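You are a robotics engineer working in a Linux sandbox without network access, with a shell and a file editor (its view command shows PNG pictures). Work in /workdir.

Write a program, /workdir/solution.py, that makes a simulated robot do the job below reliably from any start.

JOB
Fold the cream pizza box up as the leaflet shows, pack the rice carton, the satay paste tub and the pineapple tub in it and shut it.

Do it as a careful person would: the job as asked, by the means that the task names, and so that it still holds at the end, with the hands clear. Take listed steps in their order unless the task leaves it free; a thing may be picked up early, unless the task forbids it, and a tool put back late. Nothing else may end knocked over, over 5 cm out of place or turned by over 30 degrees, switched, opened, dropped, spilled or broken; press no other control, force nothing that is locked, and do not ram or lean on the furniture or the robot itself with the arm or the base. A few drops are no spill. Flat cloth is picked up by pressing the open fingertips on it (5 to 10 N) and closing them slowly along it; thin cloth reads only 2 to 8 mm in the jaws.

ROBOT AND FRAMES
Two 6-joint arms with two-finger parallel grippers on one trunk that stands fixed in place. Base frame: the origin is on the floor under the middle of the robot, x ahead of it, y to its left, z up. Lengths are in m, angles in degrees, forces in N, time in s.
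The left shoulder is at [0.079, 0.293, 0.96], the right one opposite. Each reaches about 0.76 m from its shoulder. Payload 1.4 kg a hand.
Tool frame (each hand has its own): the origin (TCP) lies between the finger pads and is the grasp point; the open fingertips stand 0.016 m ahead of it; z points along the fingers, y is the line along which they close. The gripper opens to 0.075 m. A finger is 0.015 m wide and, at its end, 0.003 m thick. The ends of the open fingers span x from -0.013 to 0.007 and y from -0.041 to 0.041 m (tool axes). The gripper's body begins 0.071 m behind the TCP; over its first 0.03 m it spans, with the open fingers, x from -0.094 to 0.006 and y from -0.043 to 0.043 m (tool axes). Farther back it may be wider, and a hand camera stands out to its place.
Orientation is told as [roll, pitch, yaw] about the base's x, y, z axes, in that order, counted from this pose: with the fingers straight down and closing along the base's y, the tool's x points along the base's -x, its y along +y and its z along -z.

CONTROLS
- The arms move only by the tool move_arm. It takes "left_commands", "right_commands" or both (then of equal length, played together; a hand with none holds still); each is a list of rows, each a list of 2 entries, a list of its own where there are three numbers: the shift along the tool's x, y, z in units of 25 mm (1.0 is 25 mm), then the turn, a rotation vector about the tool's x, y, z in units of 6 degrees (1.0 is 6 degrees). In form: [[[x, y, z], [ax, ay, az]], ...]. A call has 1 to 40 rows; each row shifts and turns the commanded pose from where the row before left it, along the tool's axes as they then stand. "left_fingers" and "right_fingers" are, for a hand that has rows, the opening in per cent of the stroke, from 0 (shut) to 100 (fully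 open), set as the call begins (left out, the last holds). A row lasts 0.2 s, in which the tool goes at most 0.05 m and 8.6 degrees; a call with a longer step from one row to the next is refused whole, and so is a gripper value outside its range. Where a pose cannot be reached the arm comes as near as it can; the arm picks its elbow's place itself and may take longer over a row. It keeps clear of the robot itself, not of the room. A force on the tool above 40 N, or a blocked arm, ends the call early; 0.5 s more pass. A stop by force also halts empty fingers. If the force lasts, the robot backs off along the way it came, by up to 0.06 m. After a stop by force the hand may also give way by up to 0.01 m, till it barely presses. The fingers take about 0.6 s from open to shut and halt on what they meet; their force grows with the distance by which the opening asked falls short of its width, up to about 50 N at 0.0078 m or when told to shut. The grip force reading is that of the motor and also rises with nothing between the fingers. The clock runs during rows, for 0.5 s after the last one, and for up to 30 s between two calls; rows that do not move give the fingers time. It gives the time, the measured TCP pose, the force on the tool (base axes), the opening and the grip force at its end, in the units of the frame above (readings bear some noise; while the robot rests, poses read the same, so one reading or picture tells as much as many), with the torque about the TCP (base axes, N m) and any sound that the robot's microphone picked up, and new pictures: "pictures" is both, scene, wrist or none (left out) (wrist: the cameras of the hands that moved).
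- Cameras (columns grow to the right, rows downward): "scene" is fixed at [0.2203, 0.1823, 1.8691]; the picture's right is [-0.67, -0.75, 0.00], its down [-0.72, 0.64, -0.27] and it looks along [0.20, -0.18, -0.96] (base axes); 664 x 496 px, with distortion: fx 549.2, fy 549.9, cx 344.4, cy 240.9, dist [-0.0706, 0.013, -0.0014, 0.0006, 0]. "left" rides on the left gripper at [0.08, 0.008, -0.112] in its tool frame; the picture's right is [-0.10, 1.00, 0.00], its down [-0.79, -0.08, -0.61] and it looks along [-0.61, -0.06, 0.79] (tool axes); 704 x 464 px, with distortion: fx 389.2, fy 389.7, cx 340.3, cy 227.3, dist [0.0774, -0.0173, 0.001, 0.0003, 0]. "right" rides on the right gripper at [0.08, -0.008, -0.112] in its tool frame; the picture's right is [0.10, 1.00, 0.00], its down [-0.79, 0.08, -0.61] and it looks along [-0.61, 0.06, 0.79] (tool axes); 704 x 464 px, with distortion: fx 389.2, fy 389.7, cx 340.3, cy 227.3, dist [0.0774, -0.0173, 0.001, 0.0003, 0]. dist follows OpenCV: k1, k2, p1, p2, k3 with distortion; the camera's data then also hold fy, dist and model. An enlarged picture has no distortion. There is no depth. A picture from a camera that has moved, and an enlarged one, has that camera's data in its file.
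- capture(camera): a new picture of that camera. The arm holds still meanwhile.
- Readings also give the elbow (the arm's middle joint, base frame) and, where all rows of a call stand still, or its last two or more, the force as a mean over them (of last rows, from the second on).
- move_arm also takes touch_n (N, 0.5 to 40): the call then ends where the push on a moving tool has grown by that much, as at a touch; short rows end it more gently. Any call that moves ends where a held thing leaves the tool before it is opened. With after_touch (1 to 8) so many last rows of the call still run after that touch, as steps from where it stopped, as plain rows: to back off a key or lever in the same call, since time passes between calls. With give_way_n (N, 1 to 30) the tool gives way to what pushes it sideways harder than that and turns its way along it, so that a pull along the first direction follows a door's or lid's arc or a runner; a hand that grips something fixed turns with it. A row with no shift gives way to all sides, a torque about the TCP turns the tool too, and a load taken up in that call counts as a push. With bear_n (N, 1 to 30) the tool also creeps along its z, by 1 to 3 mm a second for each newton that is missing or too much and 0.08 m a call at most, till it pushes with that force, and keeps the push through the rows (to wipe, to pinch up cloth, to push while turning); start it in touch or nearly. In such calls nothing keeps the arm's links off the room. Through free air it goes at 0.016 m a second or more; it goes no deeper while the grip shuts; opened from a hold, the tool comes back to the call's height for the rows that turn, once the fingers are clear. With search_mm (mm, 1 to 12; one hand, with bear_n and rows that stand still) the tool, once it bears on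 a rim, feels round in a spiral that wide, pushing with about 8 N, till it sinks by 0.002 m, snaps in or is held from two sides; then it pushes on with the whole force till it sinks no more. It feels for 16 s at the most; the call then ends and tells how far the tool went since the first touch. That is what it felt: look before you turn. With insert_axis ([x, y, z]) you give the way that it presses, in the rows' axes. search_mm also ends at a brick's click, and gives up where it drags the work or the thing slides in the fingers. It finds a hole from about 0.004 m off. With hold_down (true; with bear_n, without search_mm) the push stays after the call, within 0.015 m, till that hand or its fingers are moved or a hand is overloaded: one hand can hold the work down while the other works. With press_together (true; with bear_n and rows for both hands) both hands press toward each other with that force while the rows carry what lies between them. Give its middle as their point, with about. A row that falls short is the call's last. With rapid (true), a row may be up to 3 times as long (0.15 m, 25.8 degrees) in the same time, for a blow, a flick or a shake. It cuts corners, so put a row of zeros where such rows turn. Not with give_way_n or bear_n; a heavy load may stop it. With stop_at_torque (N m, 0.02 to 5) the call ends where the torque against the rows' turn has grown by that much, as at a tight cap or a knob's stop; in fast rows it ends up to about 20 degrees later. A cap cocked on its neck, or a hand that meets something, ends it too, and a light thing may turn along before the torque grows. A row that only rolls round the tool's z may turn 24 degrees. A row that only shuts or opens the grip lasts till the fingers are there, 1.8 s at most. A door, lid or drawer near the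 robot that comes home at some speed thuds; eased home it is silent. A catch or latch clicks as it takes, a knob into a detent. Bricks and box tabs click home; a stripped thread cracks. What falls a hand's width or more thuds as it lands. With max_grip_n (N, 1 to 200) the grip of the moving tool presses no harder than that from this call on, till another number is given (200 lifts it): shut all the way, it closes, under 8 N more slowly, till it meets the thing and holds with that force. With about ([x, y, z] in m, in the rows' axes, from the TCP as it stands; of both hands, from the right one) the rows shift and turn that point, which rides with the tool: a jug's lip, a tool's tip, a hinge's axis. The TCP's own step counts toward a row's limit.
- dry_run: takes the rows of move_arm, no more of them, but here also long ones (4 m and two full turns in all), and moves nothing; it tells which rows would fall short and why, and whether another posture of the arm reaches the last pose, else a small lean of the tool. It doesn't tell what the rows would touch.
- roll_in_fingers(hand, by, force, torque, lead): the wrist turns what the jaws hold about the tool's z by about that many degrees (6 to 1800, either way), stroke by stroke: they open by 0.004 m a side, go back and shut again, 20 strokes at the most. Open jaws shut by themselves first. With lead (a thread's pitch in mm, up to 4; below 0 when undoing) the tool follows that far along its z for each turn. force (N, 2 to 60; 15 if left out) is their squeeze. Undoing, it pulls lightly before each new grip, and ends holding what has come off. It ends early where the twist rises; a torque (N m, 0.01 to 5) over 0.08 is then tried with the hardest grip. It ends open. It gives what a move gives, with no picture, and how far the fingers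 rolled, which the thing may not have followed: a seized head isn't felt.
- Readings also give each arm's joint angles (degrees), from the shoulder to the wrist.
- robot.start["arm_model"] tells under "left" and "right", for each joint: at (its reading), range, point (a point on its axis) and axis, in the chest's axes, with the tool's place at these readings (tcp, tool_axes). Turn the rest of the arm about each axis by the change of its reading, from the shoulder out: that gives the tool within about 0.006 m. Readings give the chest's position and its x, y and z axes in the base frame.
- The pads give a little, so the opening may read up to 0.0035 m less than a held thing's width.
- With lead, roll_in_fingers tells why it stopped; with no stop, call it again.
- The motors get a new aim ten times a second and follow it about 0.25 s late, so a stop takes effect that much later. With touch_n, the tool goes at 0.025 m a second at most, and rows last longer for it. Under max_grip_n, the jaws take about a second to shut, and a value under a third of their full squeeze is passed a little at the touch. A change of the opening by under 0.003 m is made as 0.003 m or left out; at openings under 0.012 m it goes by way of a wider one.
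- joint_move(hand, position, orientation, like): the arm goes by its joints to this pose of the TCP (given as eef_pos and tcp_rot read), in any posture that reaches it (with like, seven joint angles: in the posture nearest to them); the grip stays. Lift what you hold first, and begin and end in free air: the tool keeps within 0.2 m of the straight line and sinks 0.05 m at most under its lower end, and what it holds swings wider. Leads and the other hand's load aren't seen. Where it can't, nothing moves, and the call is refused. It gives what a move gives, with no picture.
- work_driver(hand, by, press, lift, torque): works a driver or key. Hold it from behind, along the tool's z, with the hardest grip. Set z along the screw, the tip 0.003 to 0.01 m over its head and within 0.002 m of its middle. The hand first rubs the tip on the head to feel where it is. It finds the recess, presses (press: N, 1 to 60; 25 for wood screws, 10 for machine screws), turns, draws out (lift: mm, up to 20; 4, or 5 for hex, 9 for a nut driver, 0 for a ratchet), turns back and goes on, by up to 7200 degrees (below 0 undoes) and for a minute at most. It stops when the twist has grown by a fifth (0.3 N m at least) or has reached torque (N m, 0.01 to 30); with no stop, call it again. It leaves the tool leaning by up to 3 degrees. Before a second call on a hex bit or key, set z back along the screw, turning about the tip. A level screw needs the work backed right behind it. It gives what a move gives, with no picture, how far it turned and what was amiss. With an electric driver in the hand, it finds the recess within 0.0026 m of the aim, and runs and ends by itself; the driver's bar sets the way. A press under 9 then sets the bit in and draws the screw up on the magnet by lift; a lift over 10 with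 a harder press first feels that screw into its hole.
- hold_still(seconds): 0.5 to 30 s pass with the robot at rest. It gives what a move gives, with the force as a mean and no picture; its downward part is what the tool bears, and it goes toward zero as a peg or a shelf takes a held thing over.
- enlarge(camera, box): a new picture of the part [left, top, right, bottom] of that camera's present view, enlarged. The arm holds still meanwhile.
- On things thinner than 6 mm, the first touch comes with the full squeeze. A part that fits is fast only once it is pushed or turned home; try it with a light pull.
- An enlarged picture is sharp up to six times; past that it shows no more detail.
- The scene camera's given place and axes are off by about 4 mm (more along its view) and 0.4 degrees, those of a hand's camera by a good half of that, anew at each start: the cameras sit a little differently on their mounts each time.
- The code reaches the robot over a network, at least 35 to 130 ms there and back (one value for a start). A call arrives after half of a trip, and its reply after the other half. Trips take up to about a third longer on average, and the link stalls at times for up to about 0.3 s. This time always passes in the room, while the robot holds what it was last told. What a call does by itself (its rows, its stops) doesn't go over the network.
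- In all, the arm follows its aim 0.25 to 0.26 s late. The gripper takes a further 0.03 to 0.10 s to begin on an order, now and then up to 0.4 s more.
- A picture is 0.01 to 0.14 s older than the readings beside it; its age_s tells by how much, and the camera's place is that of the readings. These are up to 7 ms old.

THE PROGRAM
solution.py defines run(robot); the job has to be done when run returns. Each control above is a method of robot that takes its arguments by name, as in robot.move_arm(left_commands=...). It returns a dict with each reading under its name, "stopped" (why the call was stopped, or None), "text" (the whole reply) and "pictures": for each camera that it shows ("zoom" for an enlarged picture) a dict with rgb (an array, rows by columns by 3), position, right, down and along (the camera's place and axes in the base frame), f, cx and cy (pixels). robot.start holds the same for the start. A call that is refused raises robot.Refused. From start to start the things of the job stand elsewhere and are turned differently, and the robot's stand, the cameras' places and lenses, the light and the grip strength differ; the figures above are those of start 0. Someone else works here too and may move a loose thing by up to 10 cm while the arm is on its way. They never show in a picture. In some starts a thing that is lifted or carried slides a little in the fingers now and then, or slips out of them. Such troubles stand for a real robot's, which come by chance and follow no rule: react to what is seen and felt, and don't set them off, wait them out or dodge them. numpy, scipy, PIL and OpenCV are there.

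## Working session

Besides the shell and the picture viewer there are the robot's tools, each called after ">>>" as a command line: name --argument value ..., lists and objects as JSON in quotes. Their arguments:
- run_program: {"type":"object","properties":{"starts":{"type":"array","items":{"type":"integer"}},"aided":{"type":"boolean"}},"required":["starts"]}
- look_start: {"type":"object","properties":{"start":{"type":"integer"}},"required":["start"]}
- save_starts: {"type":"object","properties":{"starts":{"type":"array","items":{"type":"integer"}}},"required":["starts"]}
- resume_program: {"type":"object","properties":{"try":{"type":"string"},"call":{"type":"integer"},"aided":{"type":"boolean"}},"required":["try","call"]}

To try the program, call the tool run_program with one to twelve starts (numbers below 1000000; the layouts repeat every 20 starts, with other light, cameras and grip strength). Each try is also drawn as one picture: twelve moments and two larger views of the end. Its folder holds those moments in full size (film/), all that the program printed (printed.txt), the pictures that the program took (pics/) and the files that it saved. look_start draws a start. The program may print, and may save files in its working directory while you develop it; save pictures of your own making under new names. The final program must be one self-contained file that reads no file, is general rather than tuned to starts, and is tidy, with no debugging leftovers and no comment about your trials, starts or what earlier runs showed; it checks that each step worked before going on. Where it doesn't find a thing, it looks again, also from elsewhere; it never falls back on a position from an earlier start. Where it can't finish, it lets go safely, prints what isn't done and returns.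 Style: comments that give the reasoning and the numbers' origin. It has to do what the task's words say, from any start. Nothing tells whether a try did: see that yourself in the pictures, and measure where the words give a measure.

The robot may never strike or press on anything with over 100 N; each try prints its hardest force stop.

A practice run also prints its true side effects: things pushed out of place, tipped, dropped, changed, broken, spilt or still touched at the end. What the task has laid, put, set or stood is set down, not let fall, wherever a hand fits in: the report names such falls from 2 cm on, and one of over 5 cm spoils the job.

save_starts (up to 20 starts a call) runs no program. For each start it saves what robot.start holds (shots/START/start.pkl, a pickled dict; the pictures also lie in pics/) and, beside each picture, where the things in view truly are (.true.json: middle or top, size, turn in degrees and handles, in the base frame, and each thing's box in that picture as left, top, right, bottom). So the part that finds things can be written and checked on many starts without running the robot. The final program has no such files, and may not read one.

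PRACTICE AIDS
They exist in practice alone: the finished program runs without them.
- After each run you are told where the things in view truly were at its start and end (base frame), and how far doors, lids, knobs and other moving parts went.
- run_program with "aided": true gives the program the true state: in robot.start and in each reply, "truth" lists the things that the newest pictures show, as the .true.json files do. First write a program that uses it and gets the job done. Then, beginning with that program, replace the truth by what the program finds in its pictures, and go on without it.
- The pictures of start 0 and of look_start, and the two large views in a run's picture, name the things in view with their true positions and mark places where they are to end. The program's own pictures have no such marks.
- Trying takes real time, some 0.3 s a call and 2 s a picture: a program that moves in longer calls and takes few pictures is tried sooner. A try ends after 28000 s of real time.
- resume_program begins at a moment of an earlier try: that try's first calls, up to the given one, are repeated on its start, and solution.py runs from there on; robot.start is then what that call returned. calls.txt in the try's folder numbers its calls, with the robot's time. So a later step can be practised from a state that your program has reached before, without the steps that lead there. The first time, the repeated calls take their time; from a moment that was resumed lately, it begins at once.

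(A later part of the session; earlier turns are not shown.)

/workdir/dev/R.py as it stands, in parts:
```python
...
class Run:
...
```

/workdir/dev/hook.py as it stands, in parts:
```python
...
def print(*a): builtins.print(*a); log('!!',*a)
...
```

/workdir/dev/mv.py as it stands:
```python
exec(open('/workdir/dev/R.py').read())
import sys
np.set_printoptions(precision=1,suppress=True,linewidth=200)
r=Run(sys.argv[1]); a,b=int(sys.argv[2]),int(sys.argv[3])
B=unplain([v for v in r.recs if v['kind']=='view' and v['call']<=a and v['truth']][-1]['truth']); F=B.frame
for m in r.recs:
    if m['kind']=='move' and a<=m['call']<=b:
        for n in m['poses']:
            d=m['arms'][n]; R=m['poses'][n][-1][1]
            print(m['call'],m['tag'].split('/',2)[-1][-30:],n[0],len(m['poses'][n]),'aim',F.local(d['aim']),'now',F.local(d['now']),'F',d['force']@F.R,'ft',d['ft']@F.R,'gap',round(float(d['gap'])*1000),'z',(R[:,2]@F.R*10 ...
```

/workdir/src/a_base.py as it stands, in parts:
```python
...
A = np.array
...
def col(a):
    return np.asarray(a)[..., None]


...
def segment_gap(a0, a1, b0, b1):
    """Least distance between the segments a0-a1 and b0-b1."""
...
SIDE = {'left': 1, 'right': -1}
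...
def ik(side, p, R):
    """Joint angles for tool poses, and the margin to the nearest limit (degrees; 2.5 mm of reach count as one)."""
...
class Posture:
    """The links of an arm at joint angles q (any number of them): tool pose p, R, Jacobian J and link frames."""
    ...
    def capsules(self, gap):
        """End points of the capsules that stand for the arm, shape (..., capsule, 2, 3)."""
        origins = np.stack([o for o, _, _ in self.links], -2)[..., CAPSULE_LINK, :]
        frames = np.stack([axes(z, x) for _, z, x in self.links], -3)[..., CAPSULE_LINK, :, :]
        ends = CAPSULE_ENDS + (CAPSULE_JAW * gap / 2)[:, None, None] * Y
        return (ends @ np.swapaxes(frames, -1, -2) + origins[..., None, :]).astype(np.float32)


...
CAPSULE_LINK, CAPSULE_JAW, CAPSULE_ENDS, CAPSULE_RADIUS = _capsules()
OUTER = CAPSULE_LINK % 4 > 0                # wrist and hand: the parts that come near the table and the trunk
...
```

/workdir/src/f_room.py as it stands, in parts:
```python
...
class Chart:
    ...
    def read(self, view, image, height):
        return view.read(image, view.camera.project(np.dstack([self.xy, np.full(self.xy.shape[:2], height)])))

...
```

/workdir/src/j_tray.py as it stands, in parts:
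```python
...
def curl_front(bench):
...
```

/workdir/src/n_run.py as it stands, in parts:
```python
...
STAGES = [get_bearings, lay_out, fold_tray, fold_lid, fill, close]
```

```bash
cd /workdir; cat src/g_route.py; python3 dev/mv.py 089_start13 436 462 | cut -c1-170 | tail -19; cat > /tmp/b5.py <<'E'
exec(open('/workdir/dev/R.py').read())
import re
for n,c in ((11,429),(11,176),(6,36),(13,559)):
    r=Run(f'089_start{n}'); m=[x for x in r.recs if x['kind']=='move' and x['call']==c][0]
    for a,w in m['poses'].items():
        print(n,c,a,len(w),[l[:200] for l in m['text'].splitlines() if 'short' in l])
        for k in sorted({0,max(len(w)-2,0),len(w)-1,min(30,len(w)-1)}):
            p,R=w[k]; q=ik(SIDE[a],p,R)[0]; cp=Posture(SIDE[a],q).capsules(m['arms'][a]['gap'])
            x,y,z=np.moveaxis(cp[OUTER],-1,0)
            plate = np.hypot(np.maximum(x - 0.163, 0), np.maximum(z - 0.865, 0))-col(CAPSULE_RADIUS[OUTER])
            foot = np.hypot(np.maximum(np.hypot(x - 0.06, abs(y) - 0.3) - 0.066, 0), np.maximum(z - 0.995, 0))-col(CAPSULE_RADIUS[OUTER])
            own=[(segment_gap(cp[OUTER,0],cp[OUTER,1],cp[j,0],cp[j,1])-CAPSULE_RADIUS[OUTER]-CAPSULE_RADIUS[j])[3:] for j in (0,1)]
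            print('   ',k,p,q.round(),'plate',plate.min().round(3),plate.min(1).argmin()+3,'foot',foot.min().round(3),foot.min(1).argmin()+3,'own',[(o.min().round(3),o.argmin()+6) for o in own])
E
python3 /tmp/b5.py
```

```text
# ------------------------------------------------------------------------------------------ ways through the air

ROOMY = 0.03                # m kept from everything on a fast move: the arm trails and sags by a centimetre or two
PACE = A([6, 6, 7, 7.5, 7.5, 7.5])      # about how far each joint turns in a row, degrees
NO_LOAD = np.zeros((0, 3))


class Space:
    """What one arm has to keep clear of, with its fingers at this opening and these points (tool frame) in them."""

    def __init__(self, arm, room, card, opening, load=NO_LOAD):
        self.arm, self.room, self.opening, self.load = arm, room, opening, load
        self.other = arm.other.bodies()
        self.card = cKDTree(card)

    def measure(self, q):
        """At each posture, the clearance from the room, the other arm and the robot's body (which move_arm guards
        itself, so that half of the margin will do), and the beads that stand for the arm."""
        posture = Posture(self.arm.side, q)
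        capsules = posture.capsules(self.opening)
        points = np.concatenate([beads(capsules), posture.p[:, None] + self.load @ np.swapaxes(posture.R, 1, 2)], 1)
        gap = np.min([self.room.gap(points), points[..., 2] - TABLE - CARD / 1000,
                      self.card.query(points, distance_upper_bound=0.1)[0]], 0)
        gap = (gap - np.r_[BEAD_RADIUS, np.zeros(len(self.load))]).min(1)
        body = 2 * body_gap(Posture(self.arm.side, self.arm.as_read(q)).capsules(self.opening))
        sound = abs(ik(self.arm.side, posture.p, posture.R)[0] - q).max(1) < 1      # not folded back over the shoulder
        return np.c_[gap, arms_gap(capsules[:, None], self.other).min(1), np.where(sound, body, -1)], points

    def standoff(self, aim, opening):
        """For a hand close to the card: a pose above or behind it where its fingers may change from this opening to
        the way's and where the way may begin or end. None if it is clear as it is."""
        z = aim.R[:, 2]
        distances = np.arange(0, 0.09, 0.01)
        p = aim.p + A([UP, -z, unit(UP - z)])[:, None] * col(distances)
        card = self.card.data[norm(self.card.data - aim.p) < 0.25]
        gaps = A([hand_gap(p, aim.R, gap, card) for gap in np.linspace(opening, self.opening, 3)])
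        q, margin = ik(self.arm.side, p, aim.R + 0 * col(p))
        others = self.measure(q.reshape(-1, 6))[0][:, 1:].min(1).reshape(margin.shape)
        free = np.all([v >= min(v[0, 0], most) - 0.002 for v, most in ((gaps[0], 0.008), (others, 0.015))], 0) & (margin > 1)
        worth = np.minimum(gaps.min(0), ROOMY) - 0.1 * distances - ~np.logical_and.accumulate(free, 1)
        best = np.unravel_index(worth.argmax(), worth.shape)
        return Aim(p[best], aim.R) if best[1] else None

    def route(self, start, goal, rng):
        """Corners of the quickest clear way in joint space, or None. Near its ends it may be as tight as they are."""
        ends = A([start, goal])
        end_gaps, end_points = self.measure(ends)

        def clear(q):
            gaps, points = self.measure(q)
            away = norm(points[:, None] - end_points).max(-1)
            return (gaps > np.minimum((end_gaps - 0.003 + 0.15 * col(away)).min(1), ROOMY)).all(1)

        at = Posture(self.arm.side, ends)
        near = [at.p + UP * up - at.R[..., 2] * back for up, back in ((0.05, 0), (0.11, 0), (0, 0.06), (0.05, 0.06))]
        near, margin = ik(self.arm.side, np.vstack(near), np.tile(at.R, (4, 1, 1)))
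        spread = rng.normal(size=(150, 6)) * [25, 20, 25, 25, 20, 30] * rng.random((150, 1)) * 1.5
        loose = np.clip(start + (goal - start) * rng.random((150, 1)) + [0, -8, -4, 8, 0, 0] + spread, Q_MIN, Q_MAX)
        loose = loose[Posture(self.arm.side, loose).R[:, 2, 2] < (-0.7 if len(self.load) else -0.2)]
        nodes = np.vstack([near[margin > 0], loose])
        nodes = np.vstack([ends, nodes[clear(nodes)][:45]])
        cost, checked = (abs(nodes[:, None] - nodes) / PACE).max(-1) + 1.5, set()
        for _ in range(250):
            total, before = dijkstra(cost, indices=1, return_predecessors=True)
            if np.isinf(total[0]):
                break
            path = [0]
            while path[-1] != 1:
                path.append(before[path[-1]])
            for i, j in zip(path, path[1:]):
                if (i, j) not in checked and not clear(np.linspace(nodes[i], nodes[j], int(cost[i, j] * 2.5))).all():
                    cost[i, j] = cost[j, i] = np.inf
                    break
                checked.add((i, j))
            else:
                return nodes[path]
        return None


def paced(side, corners):
    """Aims along these corners, each a little less than a row's limit (50 mm, 8.6 degrees) from the last."""
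    aims = []
    for a, b in zip(corners, corners[1:]):
        fine = Posture(side, np.linspace(a, b, 60))
        swing = np.degrees(Rotation.from_matrix(np.swapaxes(fine.R[:-1], 1, 2) @ fine.R[1:]).magnitude())
        rows = np.r_[0, np.maximum(norm(np.diff(fine.p, axis=0)) / 0.044, swing / 7.8).cumsum()]
        share = np.interp(np.linspace(0, rows[-1], int(rows[-1]) + 2)[1:], rows, np.linspace(0, 1, 60))
        taken = Posture(side, a + (b - a) * col(share))
        aims += map(Aim, taken.p, taken.R)
    return aims


WORKPLACE = Frame(0.39, 0.08, 0)       # about where the work is done


def rest_aim(side, eye):
    """High and out to the arm's own side, as far as it takes to leave the scene camera a free view of the work."""
    swings = np.arange(30, 111, 10) * side
    p, R = shoulder(side) + 0.22 * heading(swings) + 0.03 * UP, turn(UP, swings) @ turn(Y, -15) @ DOWN
    a, b = np.moveaxis(Posture(side, ik(side, p, R)[0]).capsules(STROKE)[:, None], -2, 0)
    hidden = (segment_gap(a, b, Box(WORKPLACE).cloud()[::40, None], eye) < CAPSULE_RADIUS + 0.02).any(-1)
    best = hidden.mean(1).round(1).argmin()
    return Aim(p[best], R[best])
443 held_down/play l 2 aim [-0. 55.  3.] now [-1.1 55.3  0.9] F [ -0.  -2. -14.] ft [-0.7  2.3 15. ] gap 0 z [-0.3 -2.3 -9.7] x [-8.8  4.7 -0.8]
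444 approach/go/play r 4 aim [  -9.1 -203.1   67.4] now [  -7.8 -203.8   64.1] F [0. 0. 0.] ft [-0.9  0.2  0.6] gap 0 z [ 2.5  5.5 -8. ] x [-9.6  0.2 -2.8]
445 approach/go/play r 2 aim [ -10.  -192.2   51.1] now [ -10.4 -193.3   52. ] F [0. 0. 0.] ft [-0.3 -0.6  0. ] gap 0 z [ 2.5  5.6 -7.9] x [-9.6  0.2 -2.8]
446 play r 1 aim [ -10.  -192.2   31.1] now [  -7.4 -191.9   34.1] F [0. 0. 0.] ft [ 0.5 -0.1  0.5] gap 0 z [ 2.5  5.6 -7.9] x [-9.6  0.2 -2.8]
447 settle/play r 1 aim [ -10.  -192.2   31.1] now [ -10.  -192.9   31.1] F [0. 0. 0.] ft [-2.2 -0.7  0.1] gap 0 z [ 2.4  5.5 -8. ] x [-9.6  0.3 -2.8]
448 play r 31 aim [ -10. -112.   84.] now [  -8.6 -104.1   87.2] F [-0.  3.  1.] ft [-4.  -2.7 -1. ] gap 0 z [ 2.7  3.3 -9. ] x [-9.5 -0.4 -3. ]
449 lead/push/play r 2 aim [-10.  -86.2  86. ] now [ -8.5 -77.8  88.9] F [-0.  3.  0.] ft [-3.3 -4.3  0.5] gap 0 z [ 2.7  2.  -9.4] x [-9.5 -0.7 -2.9]
450 lead/push/play r 1 aim [-10.  -86.2  86. ] now [ -8.2 -79.8  89.6] F [-0.  3.  0.] ft [ 1.3 -0.2  0.2] gap 0 z [ 2.7  1.7 -9.5] x [-9.6 -0.7 -2.9]
451 lead/push/play r 2 aim [-10.  -71.6  80.8] now [ -9.3 -71.5  80.3] F [ 0.  4. -2.] ft [-2.5 -5.1  2. ] gap 0 z [ 2.6  1.6 -9.5] x [-9.6 -0.7 -2.7]
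452 lead/push/play r 2 aim [-10.  -60.2  69. ] now [-10.3 -75.6  64.9] F [-0.  3. -5.] ft [-1.6 -4.5  3.4] gap 0 z [ 2.3  1.2 -9.7] x [-9.7 -0.8 -2.4]
453 lead/push/play r 1 aim [-10.  -60.2  69. ] now [-10.2 -75.1  63.9] F [-0.  3. -5.] ft [ 0.4 -4.8  4.3] gap 0 z [ 2.3  1.5 -9.6] x [-9.7 -0.8 -2.5]
454 lead/push/play r 1 aim [-10.  -52.8  59.4] now [-10.9 -69.8  58.6] F [ 0.  2. -6.] ft [-3.3 -9.3  6.8] gap 0 z [ 2.2  1.6 -9.6] x [-9.7 -0.9 -2.4]
455 lead/push/play r 1 aim [-10.  -52.8  59.4] now [-10.9 -67.3  58.1] F [ 0.  2. -6.] ft [-1.1 -7.5  5.3] gap 0 z [ 2.3  2.  -9.5] x [-9.7 -0.8 -2.5]
456 lead/push/play r 1 aim [-10.  -51.4  48.8] now [-10.8 -67.9  54.3] F [ 0.  1. -7.] ft [ 2.4 -5.8  9.8] gap 0 z [ 2.2  1.6 -9.6] x [-9.7 -0.9 -2.3]
457 lead/push/play r 1 aim [-10.  -51.4  48.8] now [-11.1 -67.9  53.7] F [ 0.  1. -7.] ft [-0.  -5.2  6.9] gap 0 z [ 2.2  1.6 -9.6] x [-9.7 -0.9 -2.3]
458 lead/push/play r 1 aim [-10.  -52.   41.8] now [-11.3 -69.   50. ] F [ 0.  0. -7.] ft [ 0.7 -3.9  9.5] gap 0 z [ 2.1  1.4 -9.7] x [-9.7 -0.9 -2.2]
459 lead/push/play r 1 aim [-10.  -52.   41.8] now [-11.4 -68.5  50. ] F [ 0.  0. -7.] ft [-0.2 -4.9  8. ] gap 0 z [ 2.1  1.4 -9.7] x [-9.7 -0.9 -2.2]
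461 play r 10 aim [ -10. -112.  105.] now [ -10.2 -116.4   97.6] F [0. 0. 0.] ft [ 0.   0.3 -1.3] gap 0 z [ 2.6  1.3 -9.6] x [-9.6 -0.8 -2.7]
462 held_down/play l 5 aim [-0. 55. 33.] now [-2.1 57.5 26.7] F [0. 0. 0.] ft [-0.5  0.6 -1. ] gap 0 z [-0.  -2.6 -9.6] x [-8.8  4.5 -1.2]
11 429 left 2 ["left hand out of reach, approached as far as the arm can: row 2 (row 2: the arm would meet the robot's body; short by 0.011 m and 0.0 degrees)"]
    0 [0.25  0.135 0.783] [ 38.   7. 149.  15. 101.  98.] plate 0.01 8 foot 0.111 4 own [(np.float64(0.146), np.int64(6)), (np.float64(0.109), np.int64(7))]
    1 [0.25  0.135 0.758] [ 38.  13. 151.   7. 101.  98.] plate -0.001 8 foot 0.111 4 own [(np.float64(0.159), np.int64(6)), (np.float64(0.109), np.int64(7))]
11 176 right 10 ['right hand out of reach, approached as far as the arm can: row 5 (row 5: joint 4 at its end (1 is at the shoulder); short by 0.011 m and 2.0 degrees)']
    0 [0.314 0.029 0.848] [ 61.  52.  63.  75.  99. -60.] plate 0.046 20 foot 0.186 3 own [(np.float64(0.195), np.int64(8)), (np.float64(0.084), np.int64(7))]
    8 [ 0.389 -0.108  0.909] [ 26.  40.  68.  84.  65. -78.] plate 0.186 18 foot 0.255 20 own [(np.float64(0.191), np.int64(6)), (np.float64(0.087), np.int64(7))]
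    9 [ 0.409 -0.122  0.9  ] [ 21.  42.  68.  82.  61. -78.] plate 0.203 18 foot 0.263 20 own [(np.float64(0.195), np.int64(6)), (np.float64(0.088), np.int64(7))]
6 36 right 33 ["right hand out of reach, approached as far as the arm can: row 31 (row 31: the arm would meet the robot's body; short by 0.011 m and 7.0 degrees)"]
    0 [0.21  0.117 0.903] [ 48.  33. 114.   7.  31. 103.] plate 0.02 13 foot 0.151 18 own [(np.float64(0.218), np.int64(8)), (np.float64(0.056), np.int64(7))]
    30 [0.121 0.149 1.032] [100.  25.  78.  56. 131. -68.] plate 0.127 20 foot 0.065 13 own [(np.float64(0.199), np.int64(8)), (np.float64(0.078), np.int64(7))]
    31 [0.112 0.155 1.039] [102.  26.  78.  56. 134. -74.] plate 0.125 20 foot 0.064 13 own [(np.float64(0.203), np.int64(8)), (np.float64(0.075), np.int64(7))]
    32 [0.101 0.161 1.047] [104.  27.  77.  56. 138. -79.] plate 0.125 20 foot 0.066 13 own [(np.float64(0.209), np.int64(8)), (np.float64(0.071), np.int64(7))]
13 559 right 1 ['right hand out of reach, approached as far as the arm can: row 1 (row 1: the arm would meet the other arm; short by 0.011 m and 0.0 degrees)']
    0 [0.394 0.11  0.783] [48. 58. 63. 40. 90. 35.] plate 0.101 8 foot 0.244 8 own [(np.float64(0.242), np.int64(8)), (np.float64(0.099), np.int64(7))]
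```

```bash
cd /workdir; cp -r src bak/src_1215; python3 dev/mv.py 080_start0 0 2000 2>/dev/null | grep -n "curl" | head -3; dev/mk cheat=1 until=3 from=089_start13:435 film=curl_front extra=/tmp/x1.py 2>&1 | tail -1; cat > /tmp/x1.py <<'E'
def fold_tray(bench):
    curl_front(bench)
STAGES[2]=fold_tray
E
dev/mk cheat=1 until=3 from=089_start13:435 film=curl_front extra=/tmp/x1.py; cat dev/mk
```

```text
2751 lines
2747 lines
#!/usr/bin/env python3
# mk [cheat=1] [until=N] [from=NNN_startS:call] [plain=1]
import sys,glob,pickle,base64,py_compile
o=dict(a.split('=') for a in sys.argv[1:]); s=''.join(open(f).read() for f in sorted(glob.glob('/workdir/src/[a-y]_*.py')))
if not o.get('plain'):
    state=None
    if 'from' in o:
        d,c=o['from'].split(':'); d=glob.glob(f'/workdir/runs/{d}')[0]; f=open(d+'/rec.pkl','rb')
        while True:
            try: r=pickle.load(f)
            except EOFError: break
            if r['kind']=='state' and r['call']==int(c): state=base64.b64encode(r['data']).decode()
        assert state
    s+=open('/workdir/dev/hook.py').read()+f"CHEAT={o.get('cheat',0)}\nUNTIL={o.get('until',99)}\nSTATE={state!r}\nFILM={1 if o.get('film')=='1' else o.get('film',0)!r}\n"
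    if 'extra' in o: s+=open(o['extra']).read()
open('/workdir/solution.py','w').write(s); py_compile.compile('/workdir/solution.py',doraise=True); print(len(s.splitlines()),'lines')
```

>>> resume_program --try "089_start13" --call 435 --aided true

```text
start 13: the program ran to its end; ended at 698 s after 59 calls; force stops 0; side effects: none; picture: runs/090_start13/film.png
truly, at the start (base frame, m): cream pizza box middle [0.555, 0.2, 0.742], turned 17.0 degrees; rice carton middle [0.518, -0.31, 0.764], turned -151.0 degrees; cream pizza box inside top [0.555, 0.202, 0.743], turned 17.0 degrees; satay paste tub middle [0.435, -0.159, 0.765], turned -151.0 degrees; pineapple tub middle [0.476, -0.233, 0.765], turned -151.0 degrees; cream pizza box left side middle [0.456, 0.169, 0.742], turned to -0.0 degrees (shut 90.0, open 0.0); cream pizza box left front ear middle [0.489, 0.062, 0.742], turned to 0.0 degrees (shut 90.0, open 0.0); cream pizza box left back ear middle [0.424, 0.273, 0.742], turned to -0.0 degrees (shut 90.0, open 0.0); rice kit board middle [0.476, -0.233, 0.744], turned -151.0 degrees; cream pizza box front wall middle [0.588, 0.096, 0.742], turned to -0.0 degrees (shut 90.0, open 0.0); cream pizza box wall top middle [0.596, 0.071, 0.742], turned to 0.0 degrees (shut 90.0, open 0.0); cream pizza box inner wall middle [0.603, 0.046, 0.742], turned to 0.0 degrees (shut 90.0, open 0.0); cream pizza box back wall middle [0.523, 0.304, 0.742], turned to -0.0 degrees (shut 90.0, open 0.0); cream pizza box left lid wing middle [0.401, 0.378, 0.741], turned to 0.0 degrees (shut 90.0, open 0.0); cream pizza box lid middle [0.492, 0.403, 0.741], turned to 0.0 degrees (shut 90.0, open 0.0); cream pizza box right side middle [0.655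, 0.231, 0.742], turned to -0.0 degrees (shut 90.0, open 0.0)
truly, at the end (base frame, m): cream pizza box middle [0.41, 0.128, 0.741], turned 8.0 degrees; rice carton middle [0.518, -0.31, 0.764], turned -151.0 degrees; cream pizza box inside top [0.41, 0.13, 0.743], turned 8.0 degrees; satay paste tub middle [0.435, -0.159, 0.765], turned -151.0 degrees; pineapple tub middle [0.476, -0.233, 0.765], turned -151.0 degrees; cream pizza box left back ear middle [0.333, 0.203, 0.772], turned to 87.9 degrees (shut 90.0, open 0.0); cream pizza box inner wall middle [0.426, 0.01, 0.808], turned to 1.5 degrees (shut 90.0, open 0.0); cream pizza box left front ear middle [0.359, 0.037, 0.773], turned to 89.6 degrees (shut 90.0, open 0.0); cream pizza box wall top middle [0.424, 0.021, 0.785], turned to 1.4 degrees (shut 90.0, open 0.0); cream pizza box back wall middle [0.395, 0.236, 0.742], turned to 1.4 degrees (shut 90.0, open 0.0); cream pizza box right back ear middle [0.466, 0.219, 0.772], turned to 91.9 degrees (shut 90.0, open 0.0); cream pizza box left side middle [0.321, 0.116, 0.763], turned to 69.0 degrees (shut 90.0, open 0.0); cream pizza box front wall middle [0.423, 0.032, 0.762], turned to 63.1 degrees (shut 90.0, open 0.0); cream pizza box lid middle [0.381, 0.339, 0.743], turned to -1.1 degrees (shut 90.0, open 0.0); cream pizza box left lid wing middle [0.287, 0.33, 0.743], turned to 1.1 degrees (shut 90.0, open 0.0); cream pizza box right front ear middle [0.485, 0.055, 0.774], turned to 91.6 degrees (shut 90.0, open 0.0)
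truly, parts that move: cream pizza box left side turns from 90 (shut) to 0 (open) degrees: -0 at the start, -0.1 to 145.5 on the way, 69 at the end; cream pizza box left front ear turns from 90 (shut) to 0 (open) degrees: 0 at the start, -25.8 to 153.2 on the way, 89.6 at the end; cream pizza box left back ear turns from 90 (shut) to 0 (open) degrees: -0 at the start, -25.8 to 150.5 on the way, 87.9 at the end; cream pizza box front wall turns from 90 (shut) to 0 (open) degrees: -0 at the start, -0 to 110.7 on the way, 63.1 at the end; cream pizza box wall top turns from 90 (shut) to 0 (open) degrees: 0 at the start, 0 to 11.1 on the way, 1.4 at the end; cream pizza box inner wall turns from 90 (shut) to 0 (open) degrees: 0 at the start, 0 to 8.9 on the way, 1.5 at the end; cream pizza box back wall turns from 90 (shut) to 0 (open) degrees: -0 at the start, -0.1 to 16.7 on the way, 1.4 at the end; cream pizza box left lid wing turns from 90 (shut) to 0 (open) degrees: 0 at the start, 0 to 2.9 on the way, 1.1 at the end
```

```bash
cd /workdir; dev/fl 090 435 500 | cut -c1-150; dev/lg 089_start13 | cut -c1-200 | sed -n 8,20p; grep -n "true" runs/089_start13/log.txt | cut -c1-130 | sed -n 8,22p
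```

```text
437 l [0 55 33]>[-4 56 33]F[0 1 -0] @404,125,7 F26 s-80 fe-82 be-88 s+76 fe+90 be+92
456 r [-10 -112 84]>[-9 -103 87]F[-2 -3 0]  F75 fe-86 T6 I5
458 r [-10 -86 86]>[-9 -77 89]F[1 -1 0]  F91 fe-93 fe+92
462 r [-10 -72 81]>[-9 -71 81]F[-2 -4 3]  F93 fe-108 fe+103 T11 I9
464 r [-10 -60 69]>[-11 -77 63]F[-1 -4 2]  F95 fe-122 fe+111 T9 I6
466 r [-10 -60 69]>[-11 -75 61]F[4 -2 3]  F97 s-76 fe-130 fe+128
468 r [-10 -53 59]>[-11 -70 58]F[0 -6 6]  F102 s-72 fe-146 s+73 fe+149
470 r [-10 -53 59]>[-11 -67 58]F[-4 -9 6]  F104 fe-149 s+71 T11
472 r [-10 -51 49]>[-11 -70 51]F[1 -6 8]  s-69 s+69 T8 I2
474 r [-10 -51 49]>[-11 -69 51]F[2 -4 6]  F106
476 r [-10 -52 42]>[-11 -69 50]F[2 -3 11]  F108 s-66 fe-151 s+66 fe+151
478 r [-10 -52 42]>[-12 -68 50]F[0 -3 8]  s-64 s+64 T6
481 r [-10 -112 105]>[-10 -114 97]F[0 1 -0]  F63 s-69 fe-90 s+66 fe+92 T0
[37 75] slide [0.41 0.118 -4. 0.]  -> 426,118,-0
[59 110] slide [0.41 0.118 -4. 0.]  -> 416,117,-1
[103 189] calibrated 24 blank [0.414 0.117 -1.891 0.] true [0.42 0.12 -1. 0.]
[103 189] tip_blank 1  -> 414,116,-2 s+16
[126 242] tip_blank -1  -> 414,116,-2 s+24 s-15
[150 289] raise_side 1  -> 413,116,-1 s+82
[207 358] raise_side -1  -> 414,117,-1 s-86 fe--10 be--10
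[271 426] fold_ear front ear+  -> 414,117,-1 s+76 fe+92
[307 473] fold_ear front ear-  -> 414,117,-1 s-82 fe-90
[342 521] fold_ear back ear+  -> 414,117,-1 be+92
[379 569] fold_ear back ear-  -> 414,117,-1 be-88
[414 617] rock_tray front  -> 404,125,7 fe-82 F26
[435 647] curl_front  -> 404,125,7 s+66 s-69 fe-90 F63
12:[103 189] calibrated 24 blank [ 0.414  0.117 -1.891  0.   ] true [ 0.42  0.12 -1.    0.  ]
15:[126 242]   true [ 0.414  0.116 -1.891  0.   ] s+16
17:[150 289]   true [ 0.414  0.116 -1.891  0.   ] s-15 s+24
19:[207 358]   true [ 0.413  0.116 -0.891  0.   ] s-15 s+82
21:[271 426]   true [ 0.414  0.117 -0.721  0.   ] s-86 fe--10 be--10 s+82
23:[307 473]   true [ 0.414  0.117 -0.891  0.   ] s-86 fe--10 be--10 s+76 fe+92
25:[342 521]   true [ 0.414  0.117 -0.891  0.   ] s-82 fe-90 be--10 s+76 fe+92
27:[379 569]   true [ 0.414  0.117 -0.721  0.   ] s-82 fe-90 be--10 s+76 fe+92 be+92
29:[414 617]   true [ 0.414  0.117 -0.891  0.   ] s-80 fe-90 be-88 s+76 fe+92 be+92
31:[435 647]   true [0.404 0.125 7.109 0.   ] F26 s-80 fe-82 be-88 s+76 fe+90 be+92
33:[469 694]   true [0.404 0.125 7.109 0.   ] F63 I2 s-69 fe-90 be-88 s+66 fe+92 be+92
35:[504 740]   true [0.404 0.125 6.782 0.   ] F63 I2 s-69 fe-90 be-88 s+66 fe+92 be+92
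37:[537 787]   true [0.404 0.125 7.109 0.   ] F65 I2 s-69 fe-90 be-88 s+66 fe+92 be+92
44:[572 828]   true [0.403 0.128 7.166 0.   ] F65 s-69 fe-90 be-88 s+66 fe+92 be+83
61:[572 828] END real 840 cpu 75 mem 349 true [0.403 0.128 7.166 0.   ] F65 s-69 fe-90 be-88 s+66 fe+92 be+83
```

```bash
cd /workdir; grep -l "curl_front" runs/0[5-8]*/log.txt | tr '\n' ' '; for r in 069 071; do n=$(grep -m1 "\] curl_front" runs/${r}*/log.txt | sed 's/\[\([0-9]*\).*/\1/'); echo $r $n; [ -n "$n" ] && dev/fl $r $n $((n+62)) | cut -c1-130 | head -22;  done; grep -n "curl_front" -A1 runs/0[67]*/log.txt | grep true | cut -c1-150
```

```text
runs/074_start0/log.txt runs/089_start13/log.txt 069
071
```

```bash
cd /workdir; grep -n "curl_front" -A60 runs/074_start0/log.txt | cut -c1-175 | grep -v "approach" | head -24; ls runs | sed -n 45,75p | tr '\n' ' '
```

```text
17:[434 630] curl_front mem 109
18-[436 635]      . play l aim [-0. 55. 63.] now [ 1. 55. 64.] F [-2.  1. -0.] [ 0.412  0.158 -7.127  0.   ] F28 s-83 fe-88 be-89 s+75 fe+86 be+92
19-[438 636]      . play l aim [-0. 55. 33.] now [ 3. 55. 35.] F [-0.  0.  0.] [ 0.412  0.158 -7.127  0.   ] F28 s-83 fe-88 be-89 s+75 fe+86 be+92
20-[442 637]      . play l aim [-0. 55. 11.] now [ 2. 54. 12.] F [-2.  1.  1.] [ 0.412  0.158 -7.127  0.   ] F28 s-83 fe-88 be-89 s+75 fe+86 be+92
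21-[446 641]      . play l aim [-0. 55.  3.] now [-1. 57.  3.] F [-0. -1.  6.] [ 0.412  0.158 -7.127  0.   ] F28 s-83 fe-88 be-89 s+75 fe+86 be+92
22-[448 642]      . play l aim [-0. 55.  3.] now [-2. 55.  2.] F [-1.  1. 14.] [ 0.412  0.158 -7.127  0.   ] F28 s-83 fe-88 be-89 s+75 fe+86 be+92
23-[450 644]      . play r aim [  -5. -192.   84.] now [  -4. -193.   85.] F [2. 3. 0.] [ 0.412  0.158 -7.127  0.   ] F28 s-83 fe-88 be-89 s+75 fe+86 be+92
24-[452 646]      . play r aim [ -10. -191.   33.] now [ -10. -190.   37.] F [-0. -0.  1.] [ 0.412  0.158 -7.127  0.   ] F28 s-83 fe-88 be-89 s+75 fe+86 be+92
25-[456 654]      . play r aim [ -10. -112.   84.] now [ -5. -99.  89.] F [-1. -3. -0.] [ 0.412  0.158 -7.127  0.   ] F79 T6 I5 L-2 s-83 fe-88 be-89 s+75 fe+86 be+92
26-[458 656]      . play r aim [-10. -86.  86.] now [ -5. -76.  89.] F [-2. -5. -0.] [ 0.412  0.158 -7.127  0.   ] F91 T8 I7 L-2 s-83 fe-94 be-89 s+75 fe+92 be+92
27-[460 656]      . play r aim [-10. -86.  86.] now [ -7. -78.  89.] F [-1. -5.  0.] [ 0.412  0.158 -7.127  0.   ] F91 T7 I6 L-2 s-83 fe-93 be-89 s+75 fe+92 be+92
28-[462 658]      . play r aim [-10. -71.  81.] now [ -8. -60.  82.] F [-2. -5.  2.] [ 0.412  0.158 -7.127  0.   ] F93 T21 I13 L-2 s-82 fe-120 be-89 s+75 fe+103 be+92
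29-[464 659]      . play r aim [-10. -71.  81.] now [ -8. -60.  82.] F [-0. -3.  2.] [ 0.412  0.158 -7.127  0.   ] F94 T21 I13 L-2 s-81 fe-120 be-89 s+75 fe+104 be+92
30-[466 660]      . play r aim [-10. -60.  69.] now [ -9. -49.  69.] F [1. 0. 4.] [ 0.412  0.158 -7.127  0.   ] F94 T45 I13 L-2 s-80 fe-120 be-89 s+76 fe+108 be+92
31-[468 661]      . play r aim [-10. -60.  69.] now [ -9. -49.  68.] F [ 1. -1.  4.] [ 0.412  0.158 -7.127  0.   ] F94 T45 I13 L-2 s-80 fe-118 be-89 s+76 fe+108 be+92
32-[470 662]      . play r aim [-10. -52.  59.] now [ -9. -47.  60.] F [-0. -5.  5.] [ 0.412  0.158 -7.127  0.   ] F94 T57 I13 L-2 s-80 fe-111 be-89 s+80 fe+112 be+92
33-[472 663]      . play r aim [-10. -52.  59.] now [ -9. -47.  60.] F [ 1. -1.  5.] [ 0.412  0.158 -7.127  0.   ] F94 T57 I13 L-2 s-80 fe-111 be-89 s+80 fe+112 be+92
34-[474 664]      . play r aim [-10. -51.  49.] now [-10. -48.  54.] F [1. 3. 9.] [ 0.412  0.158 -7.127  0.   ] F92 T68 I14 L-2 s-84 fe-111 be-89 s+84 fe+112 be+92
35-[476 665]      . play r aim [-10. -51.  49.] now [ -8. -50.  52.] F [-2. -2.  8.] [ 0.412  0.158 -7.127  0.   ] F92 T68 I15 L-2 s-84 fe-112 be-89 s+84 fe+112 be+92
36-[478 666]      . play r aim [-10. -52.  42.] now [ -8. -53.  42.] F [-0.  0.  8.] [ 0.412  0.158 -7.127  0.   ] F88 T90 I15 L-2 s-91 fe-100 be-89 s+92 fe+104 be+92
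37-[481 673]      . play r aim [ -10. -112.  105.] now [  -9. -114.   96.] F [-0.  0. -1.] [ 0.412  0.158 -7.127  0.   ] F53 T51 I4 L-2 s-86 fe-88 be-89 s+81 fe+87 be+92
38-[483 675]      . play l aim [-0. 55. 33.] now [-3. 54. 29.] F [-0.  1. -1.] [ 0.412  0.158 -7.127  0.   ] F53 T51 I4 L-2 s-86 fe-88 be-89 s+81 fe+87 be+92
39-[485 676]      . play r aim [  -4. -114.  127.] now [  -5. -115.  126.] F [ 0.  1. -1.] [ 0.412  0.158 -7.127  0.   ] F53 T51 I4 L-2 s-86 fe-88 be-89 s+81 fe+87 be+92
40-[487 680]      . play r aim [  41. -132.  184.] now [  43. -132.  189.] F [-3. -0.  1.] [ 0.412  0.158 -7.127  0.   ] F53 T51 I4 L-2 s-86 fe-88 be-89 s+81 fe+87 be+92
045_start14 046_start14 047_start14 048_start14 049_start14 050_start14 051_start14 052_start14 053_start14 054_start14 055_start14 056_start14 057_start14 058_start14 059_start13 059_start4 059_start6 060_start0 060_start14 060_start2 060_start5 061_start5 062_start14 062_start5 063_start13 064_start13 065_start0 065_start5 066_start0 067_start0 068_start0 
```

```bash
cd /workdir; cat > /tmp/b6.py <<'E'
exec(open('/workdir/dev/R.py').read())
r=Run('089_start6'); m=[x for x in r.recs if x['kind']=='move' and x['call']==36][0]
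for k in (27,28,29,30,31,32):
    p,R=m['poses']['right'][k]; q=ik(-1,p,R)[0]; cp=Posture(-1,q).capsules(.075)
    g=segment_gap(cp[:,0],cp[:,1],A([-.04,0,0]),A([-.04,0,2]))-CAPSULE_RADIUS-.04
    print(k+1,q.round(),g[:9], cp[g.argmin()])
E
python3 /tmp/b6.py; cat src/l_lid.py
```

```text
28 [ 94.  23.  80.  56. 120. -52.] [0.121 0.    0.021 0.03  0.043 0.053 0.084 0.095 0.143] [[ 0.086 -0.173  1.238]
 [ 0.027  0.038  1.222]]
29 [ 96.  24.  79.  56. 123. -58.] [ 0.117 -0.01   0.015  0.025  0.037  0.047  0.079  0.089  0.138] [[ 0.081 -0.169  1.237]
 [ 0.016  0.04   1.22 ]]
30 [ 98.  24.  79.  56. 127. -63.] [ 0.112 -0.02   0.011  0.021  0.032  0.042  0.075  0.084  0.131] [[ 0.076 -0.165  1.235]
 [ 0.004  0.042  1.217]]
31 [100.  25.  78.  56. 131. -68.] [ 0.108 -0.03   0.007  0.019  0.028  0.038  0.071  0.079  0.123] [[ 0.071 -0.161  1.234]
 [-0.009  0.043  1.215]]
32 [102.  26.  78.  56. 134. -74.] [ 0.104 -0.04   0.005  0.019  0.025  0.036  0.067  0.075  0.114] [[ 0.065 -0.158  1.232]
 [-0.021  0.044  1.212]]
33 [104.  27.  77.  56. 138. -79.] [ 0.1   -0.05   0.005  0.02   0.024  0.035  0.064  0.072  0.105] [[ 0.059 -0.154  1.23 ]
 [-0.034  0.044  1.21 ]]


# ------------------------------------------------------------------------------------------------ folding the lid
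# The right hand holds the finished tray by its double front wall, and turns it to where the left can work.

GRIPS = ((25, 0), (30, -45), (15, 0), (38, -45), (15, -45))     # lean, and place along the wall (mm)
LID_YAWS = (0, 9, -9, 18)


def grip_pose(frame, grip):
    lean, x = grip
    return frame.at(x, -83, 20), axes(frame.ex * sind(lean) - frame.ez * cosd(lean), -frame.ex)


def holding(bench, frames, grip):
    """The right hand's way while it holds the front wall of the tray in these frames."""
    points, R = grip_pose(Frame(*A([frame.place for frame in frames]).T), grip)
    return Ways(bench.right, bench.room, R[None], TIP, points, -7 * UP, 0.0, 0.038, 0.05 * UP, (-1, 0.05 * UP))


def beside_grip(bench, box, grip, ways):
    return pair([(ways, holding(bench, [box.frame], grip))])[0]


def carry_frames(bench, box, goal, grip):
    """The frames on a clear way to the goal: straight, or by a corner at which only the turn is left or done."""
    here, there = box.frame.place, goal.place
    for corner in (here, [*there[:2], *here[2:]], [*here[:2], *there[2:]], [there[0], *here[1:]],
                   [there[0], here[1], *there[2:]]):
        corner = Frame(*corner)
        frames = between(box.frame, corner, 0.015)[:-1] + between(corner, goal, 0.015)
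        if sweeps_clear(bench, box, corner) and sweeps_clear(bench, box.put(corner), goal) and \
                len(holding(bench, frames, grip).cost):
            return frames
    raise NoWay('the tray cannot be taken there')


def leeway(arm, points, R):
    """How far the arm is from its joints' limits (degrees) and, less 5, from the robot's body (mm)."""
    q, margin = ik(arm.side, points - R @ TIP, R)
    free = margin > 0
    margin[free] = np.minimum(margin[free], 1000 * body_gap(Posture(arm.side, arm.as_read(q[free])).capsules(0.02)) + 5)
    return margin


def station(bench, box, grip, plan, yaws, tilts, left_leeway):
    """The best place for a step to which the tray can be taken with this grip; it may be where it is."""
    def reached(_, there):
        found = plan(bench, there, grip)
        carry_frames(bench, box, there.frame, grip)
        return found

    def strain(frames):
        margin = leeway(bench.right, *grip_pose(frames, grip))
        if left_leeway:
            margin = np.minimum(margin, left_leeway(box.put(frames)))
        return np.where(margin > 6, 0.6 * np.maximum(22 - margin, 0), np.inf)

    cheapest(holding(bench, [box.frame], grip))
    here = [(box.frame, 0)] if box.frame.place[3] in tilts and fits(bench, box, 0.003) else []
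    return best_place(bench, box, reached, chain(here, places(bench, box, yaws, tilts, 0.1, strain=strain)), 25, 4)


def held_plan(bench, plan, yaws=LID_YAWS, tilts=(0,), left_leeway=None):
    """The plan for a step on the held tray, which is first gripped anew and taken elsewhere if need be."""
    if bench.grip and norm(bench.box.frame.local(bench.held_at.at(0, -83, 0)) - [0, -83, 0]) > 20:
        let_go(bench)
    for grip in dict.fromkeys([bench.grip or GRIPS[0], *GRIPS]):
        start = bench.held_at if grip == bench.grip else Frame(*bench.box.frame.place[:3])
        with suppress(NoWay):
            goal = station(bench, bench.box.put(start), grip, plan, yaws, tilts, left_leeway)
            break
    else:
        raise NoWay('there is no place for the tray where the arms can do it')
    if grip != bench.grip:
        let_go(bench)
        take_tray(bench, grip)
    if goal is not start:
        carry(bench, goal)
    return plan(bench, bench.box, grip)


def take_tray(bench, grip):
    way = cheapest(holding(bench, [bench.box.frame], grip))
    arm, aim = way.arm, way.aims[0]
    bench.approach(way)
    bench.confirm(arm)
    arm.move(aim.off(0.032 * UP))
    arm.settle()
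    arm.move(aim.off(), step=0.01)
    if not 0.006 < arm.grip(0.0, max_grip_n=30) < 0.016:        # the double wall is 10 mm thick
        raise Setback('the front wall is not between the fingers')
    arm.move(aim, step=0.01)
    arm.busy, bench.grip, bench.held_at = True, grip, bench.box.frame


def carry(bench, goal):
    frames = carry_frames(bench, bench.box.put(bench.held_at), goal, bench.grip)
    way = cheapest(holding(bench, frames, bench.grip))
    swept = cKDTree(np.vstack([bench.box.put(frame).raised() for frame in frames[::2]]))
    if (swept.query(beads(bench.left.bodies()[0]))[0] - BEAD_RADIUS).min() < ROOMY:
        bench.rest(bench.left)
    bench.make_room(way)
    way.arm.move(*[aim.off(0.001 * UP) for aim in way.aims])
    way.arm.settle()
    way.arm.move(way.aims[-1])
    bench.box, bench.held_at = bench.box.put(goal), goal
    bench.look()


def let_go(bench):
    if bench.grip:
        if bench.held_at.place[3]:
            carry(bench, Frame(*bench.held_at.place[:3]))
        way = cheapest(holding(bench, [bench.held_at], bench.grip))
        way.arm.move(way.aims[0].off())
        way.arm.grip(0.03, max_grip_n=200)
        way.arm.move(way.exit, step=0.015)
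        way.arm.busy, bench.grip = False, None
        bench.look()


def lid_rise(box):
    """The angle by which the flap's edge stands up about the back wall's crease."""
    _, y, z = box.frame.local(box.at('flap', (0, 331, 1.5)))
    return np.degrees(np.arctan2(z - 1.5, y - 86.5))


def plan_lid(bench, box, grip):
    """A pad takes the flap's edge from below, and leads the lid past upright."""
    frame, start = box.frame, lid_rise(box)
    angles = np.r_[start, start + 2, steps(start + 5, 106, 7)]
    lifted = box.bent({'back': np.minimum(angles, 90), 'lid': np.maximum(angles - 90, 0), 'flap': 0.0})
    _, along, normal = np.moveaxis(lifted.placed('flap')[0], -1, 0)
    pads = Pads(-frame.ey, 0.035, (16,), (0, 15, 30))
    R, over = turn(frame.ex, -0.28 * (angles - start)) @ pads.R[:, None], col(np.clip((angles - 70) / 20, 0, 1))
    points = lifted.at('flap', (0, 331, 1)) + 0.014 * (R[..., 2] * (1 - over) - along * over)
    forces = normal * col(np.minimum(1.4, 0.12 * (angles - start))) - along * col(np.interp(angles, (30, 75), (3.5, 0)))
    sprung = int(np.searchsorted(angles, 38))
    ways = Ways(bench.left, bench.room, R, pads.tip, points, forces, 0.1 * pads.lean, 0.035,
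                0.03 * UP + AWAY * frame.ey, (sprung, 0.04 * UP + AWAY * frame.ey))
    return beside_grip(bench, box, grip, ways), sprung


def raise_lid(bench):
    way, sprung = held_plan(bench, plan_lid)
    out = bench.box.frame.ey
    catch_edge(bench, way, out, False)
    way.arm.move(*way.aims[1:], step=0.012)
    ease_back(way, sprung, out)
    bench.look({'back': (0, 30, 50), 'lid': (-3, 11, 25)})


def smoothest(margins, swings):
    """For each row of margins, the lid's swing to use: far from the joints' limits, and changing slowly from nil."""
    costs = np.maximum(20 - margins, 0) ** 2 + 1e4 * (margins < 5) + 0.5 * abs(swings)
    total, came_from, columns = costs[0] + 1e6 * (swings != 0), [], np.arange(len(swings))
    for row in costs[1:]:
        options = A([total, np.r_[total[1:], 1e9] + 3, np.r_[1e9, total[:-1]] + 3])
        came_from.append(columns + A([0, 1, -1])[options.argmin(0)])
        total = row + options.min(0)
    path = [total.argmin()]
    for row in came_from[::-1]:
        path.append(row[path[-1]])
    return A(path[::-1])


# The lid is too soft to push a wing against, so the wing is pinched from its upper end and twisted about its crease.
# The left wrist has the range for that only with the tray turned and tipped so that the lid leans toward its shoulder.
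# The hand has to lean outward for the inner finger to fit into the closing fold; where that takes too much room, the
# wing is first brought half way with a straighter hand.
WING_YAWS, WING_TILTS = (45, 35, 55, 25, 65, 15, 75), (0, 10, 20)
FULL_TWIST, HALF_TWIST = (30, 168), (5, 112)        # the hand's lean, and how far the wing is bent
WING_GOOD = 80      # degrees from which a wing slides inside the side wall
WING_CLEAR = 0.04   # m by which the hand comes and goes along its fingers


def swung(box, swing):
    return box.bent({'back': box['back'] + 0.55 * swing, 'lid': box['lid'] + 0.45 * swing})


def twisting(box, s, angle, lean):
    """The fingertips' place and the tool's axes while they hold a wing at this angle."""
    across, along, normal = np.moveaxis(box.placed('lid')[0], -1, 0)
    wing = s * across * col(cosd(angle)) + normal * col(sind(angle))
    return box.at('lid', (s * 77, 264.5, 1.5)) + 0.029 * wing, axes(-along * cosd(lean) - wing * sind(lean), -wing)


def wing_leeway(bench, box, s, lean, end):
    """A quick estimate of the left arm's leeway in a twist, for many places of the box."""
    start, *angles = np.linspace(box['wing' + MARK[s]], end, 4)
    points, R = twisting(box, s, start, lean)
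    margins = [leeway(bench.left, points - back * R[..., 2], R) for back in (0, WING_CLEAR)]
    margins += [np.max([leeway(bench.left, *twisting(swung(box, swing), s, angle, lean)) for swing in (-12, 0, 12)], 0)
                for angle in angles]
    return np.min(margins, 0)


def plan_wing(bench, box, grip, s, lean, end):
    """The lid may be swung during the twist where that spares the wrist."""
    angles, swings = steps(box['wing' + MARK[s]], end, 8), np.arange(-24, 25, 6.)
    points, R = twisting(swung(box, swings), s, col(angles), lean)
    margins = leeway(bench.left, points, R)
    margins[:, [bench.room.box_gap(swung(box, swing)) < 0.008 for swing in swings]] = -20
    path = np.arange(len(angles)), smoothest(margins, swings)
    R, sprung = R[path], int(np.searchsorted(angles, 0.58 * (end - 14)))
    ways = Ways(bench.left, bench.room, R[None], TIP, points[path], NO_FORCE, 0.1 * abs(swings[path[1]]).mean(), 0.034,
                -WING_CLEAR * R[0, :, 2], (sprung, -WING_CLEAR * R[sprung, :, 2]))
    return beside_grip(bench, box, grip, ways), sprung


def fold_wing(bench, s):
    def plan(twist):
        return held_plan(bench, lambda *at: plan_wing(*at, s, *twist), WING_YAWS, WING_TILTS,
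                         lambda boxes: wing_leeway(bench, boxes, s, *twist))

    try:
        way, sprung = plan(FULL_TWIST)
    except NoWay:
        if bench.box['wing' + MARK[s]] > 45:
            raise
        way, sprung = plan(HALF_TWIST)
    pinch_card(bench, way)
    way.arm.move(*way.aims[1:], step=0.012, rest=5)
    way.arm.move(*way.aims[sprung:][::-1])
    way.arm.grip(0.026, rest=2)
    way.arm.move(way.exit, step=0.015)
    bench.look(lid_doubt(bench.box), {'wing' + MARK[s]: (-5, 75, 125)})


def lid_doubt(box, back=0.0):
    return {'back': (box['back'] - 16, box['back'] + back, box['back'] + 8),
            'lid': (box['lid'] - 6, box['lid'], box['lid'] + 6)}


def plan_flap(bench, box, grip):
    """The flap is pinched and turned over, with the lid laid back so that the wrist can follow it."""
    keys = A([[box['back'], box['lid'], box['flap']], [18, 6, max(50, box['flap'])], [14, 6, 132], [22, 10, 70]])
    states = np.vstack([keys[:1]] + [np.linspace(a, b, int(abs(b - a).max() / 8) + 2)[1:] for a, b in zip(keys, keys[1:])])
    driven = box.bent(dict(zip(('back', 'lid', 'flap'), states.T)))
    side, lean, x = grid((-1, 1), (-40, -25, -12, 0, 12, 25, 40), (-30, 0, 30))
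    z = heading(lean - 90)
    R = driven.placed('flap')[0] @ axes(z, col(side) * np.cross(UP, z))[:, None]
    points = driven.at('flap', np.c_[x, 307 + 0 * x, 1.5 + 0 * x][:, None])
    ways = Ways(bench.left, bench.room, R, TIP, points, NO_FORCE, 0.06 * abs(lean) + 0.02 * abs(x), 0.034,
                -0.06 * R[:, 0, :, 2], (-1, -0.06 * R[:, -1, :, 2]))
    return beside_grip(bench, box, grip, ways),


def fold_flap(bench):
    way, = held_plan(bench, plan_flap)
    pinch_card(bench, way)
    for first in range(1, len(way.aims), 3):
        way.arm.move(*way.aims[first:first + 3], step=0.012)
        way.arm.settle(1, 0.003)
    way.arm.grip(0.026, rest=2)
    way.arm.move(way.exit, step=0.015)
    bench.look(lid_doubt(bench.box, 21 - bench.box['back']), {'flap': (-10, 69, 110)})
```

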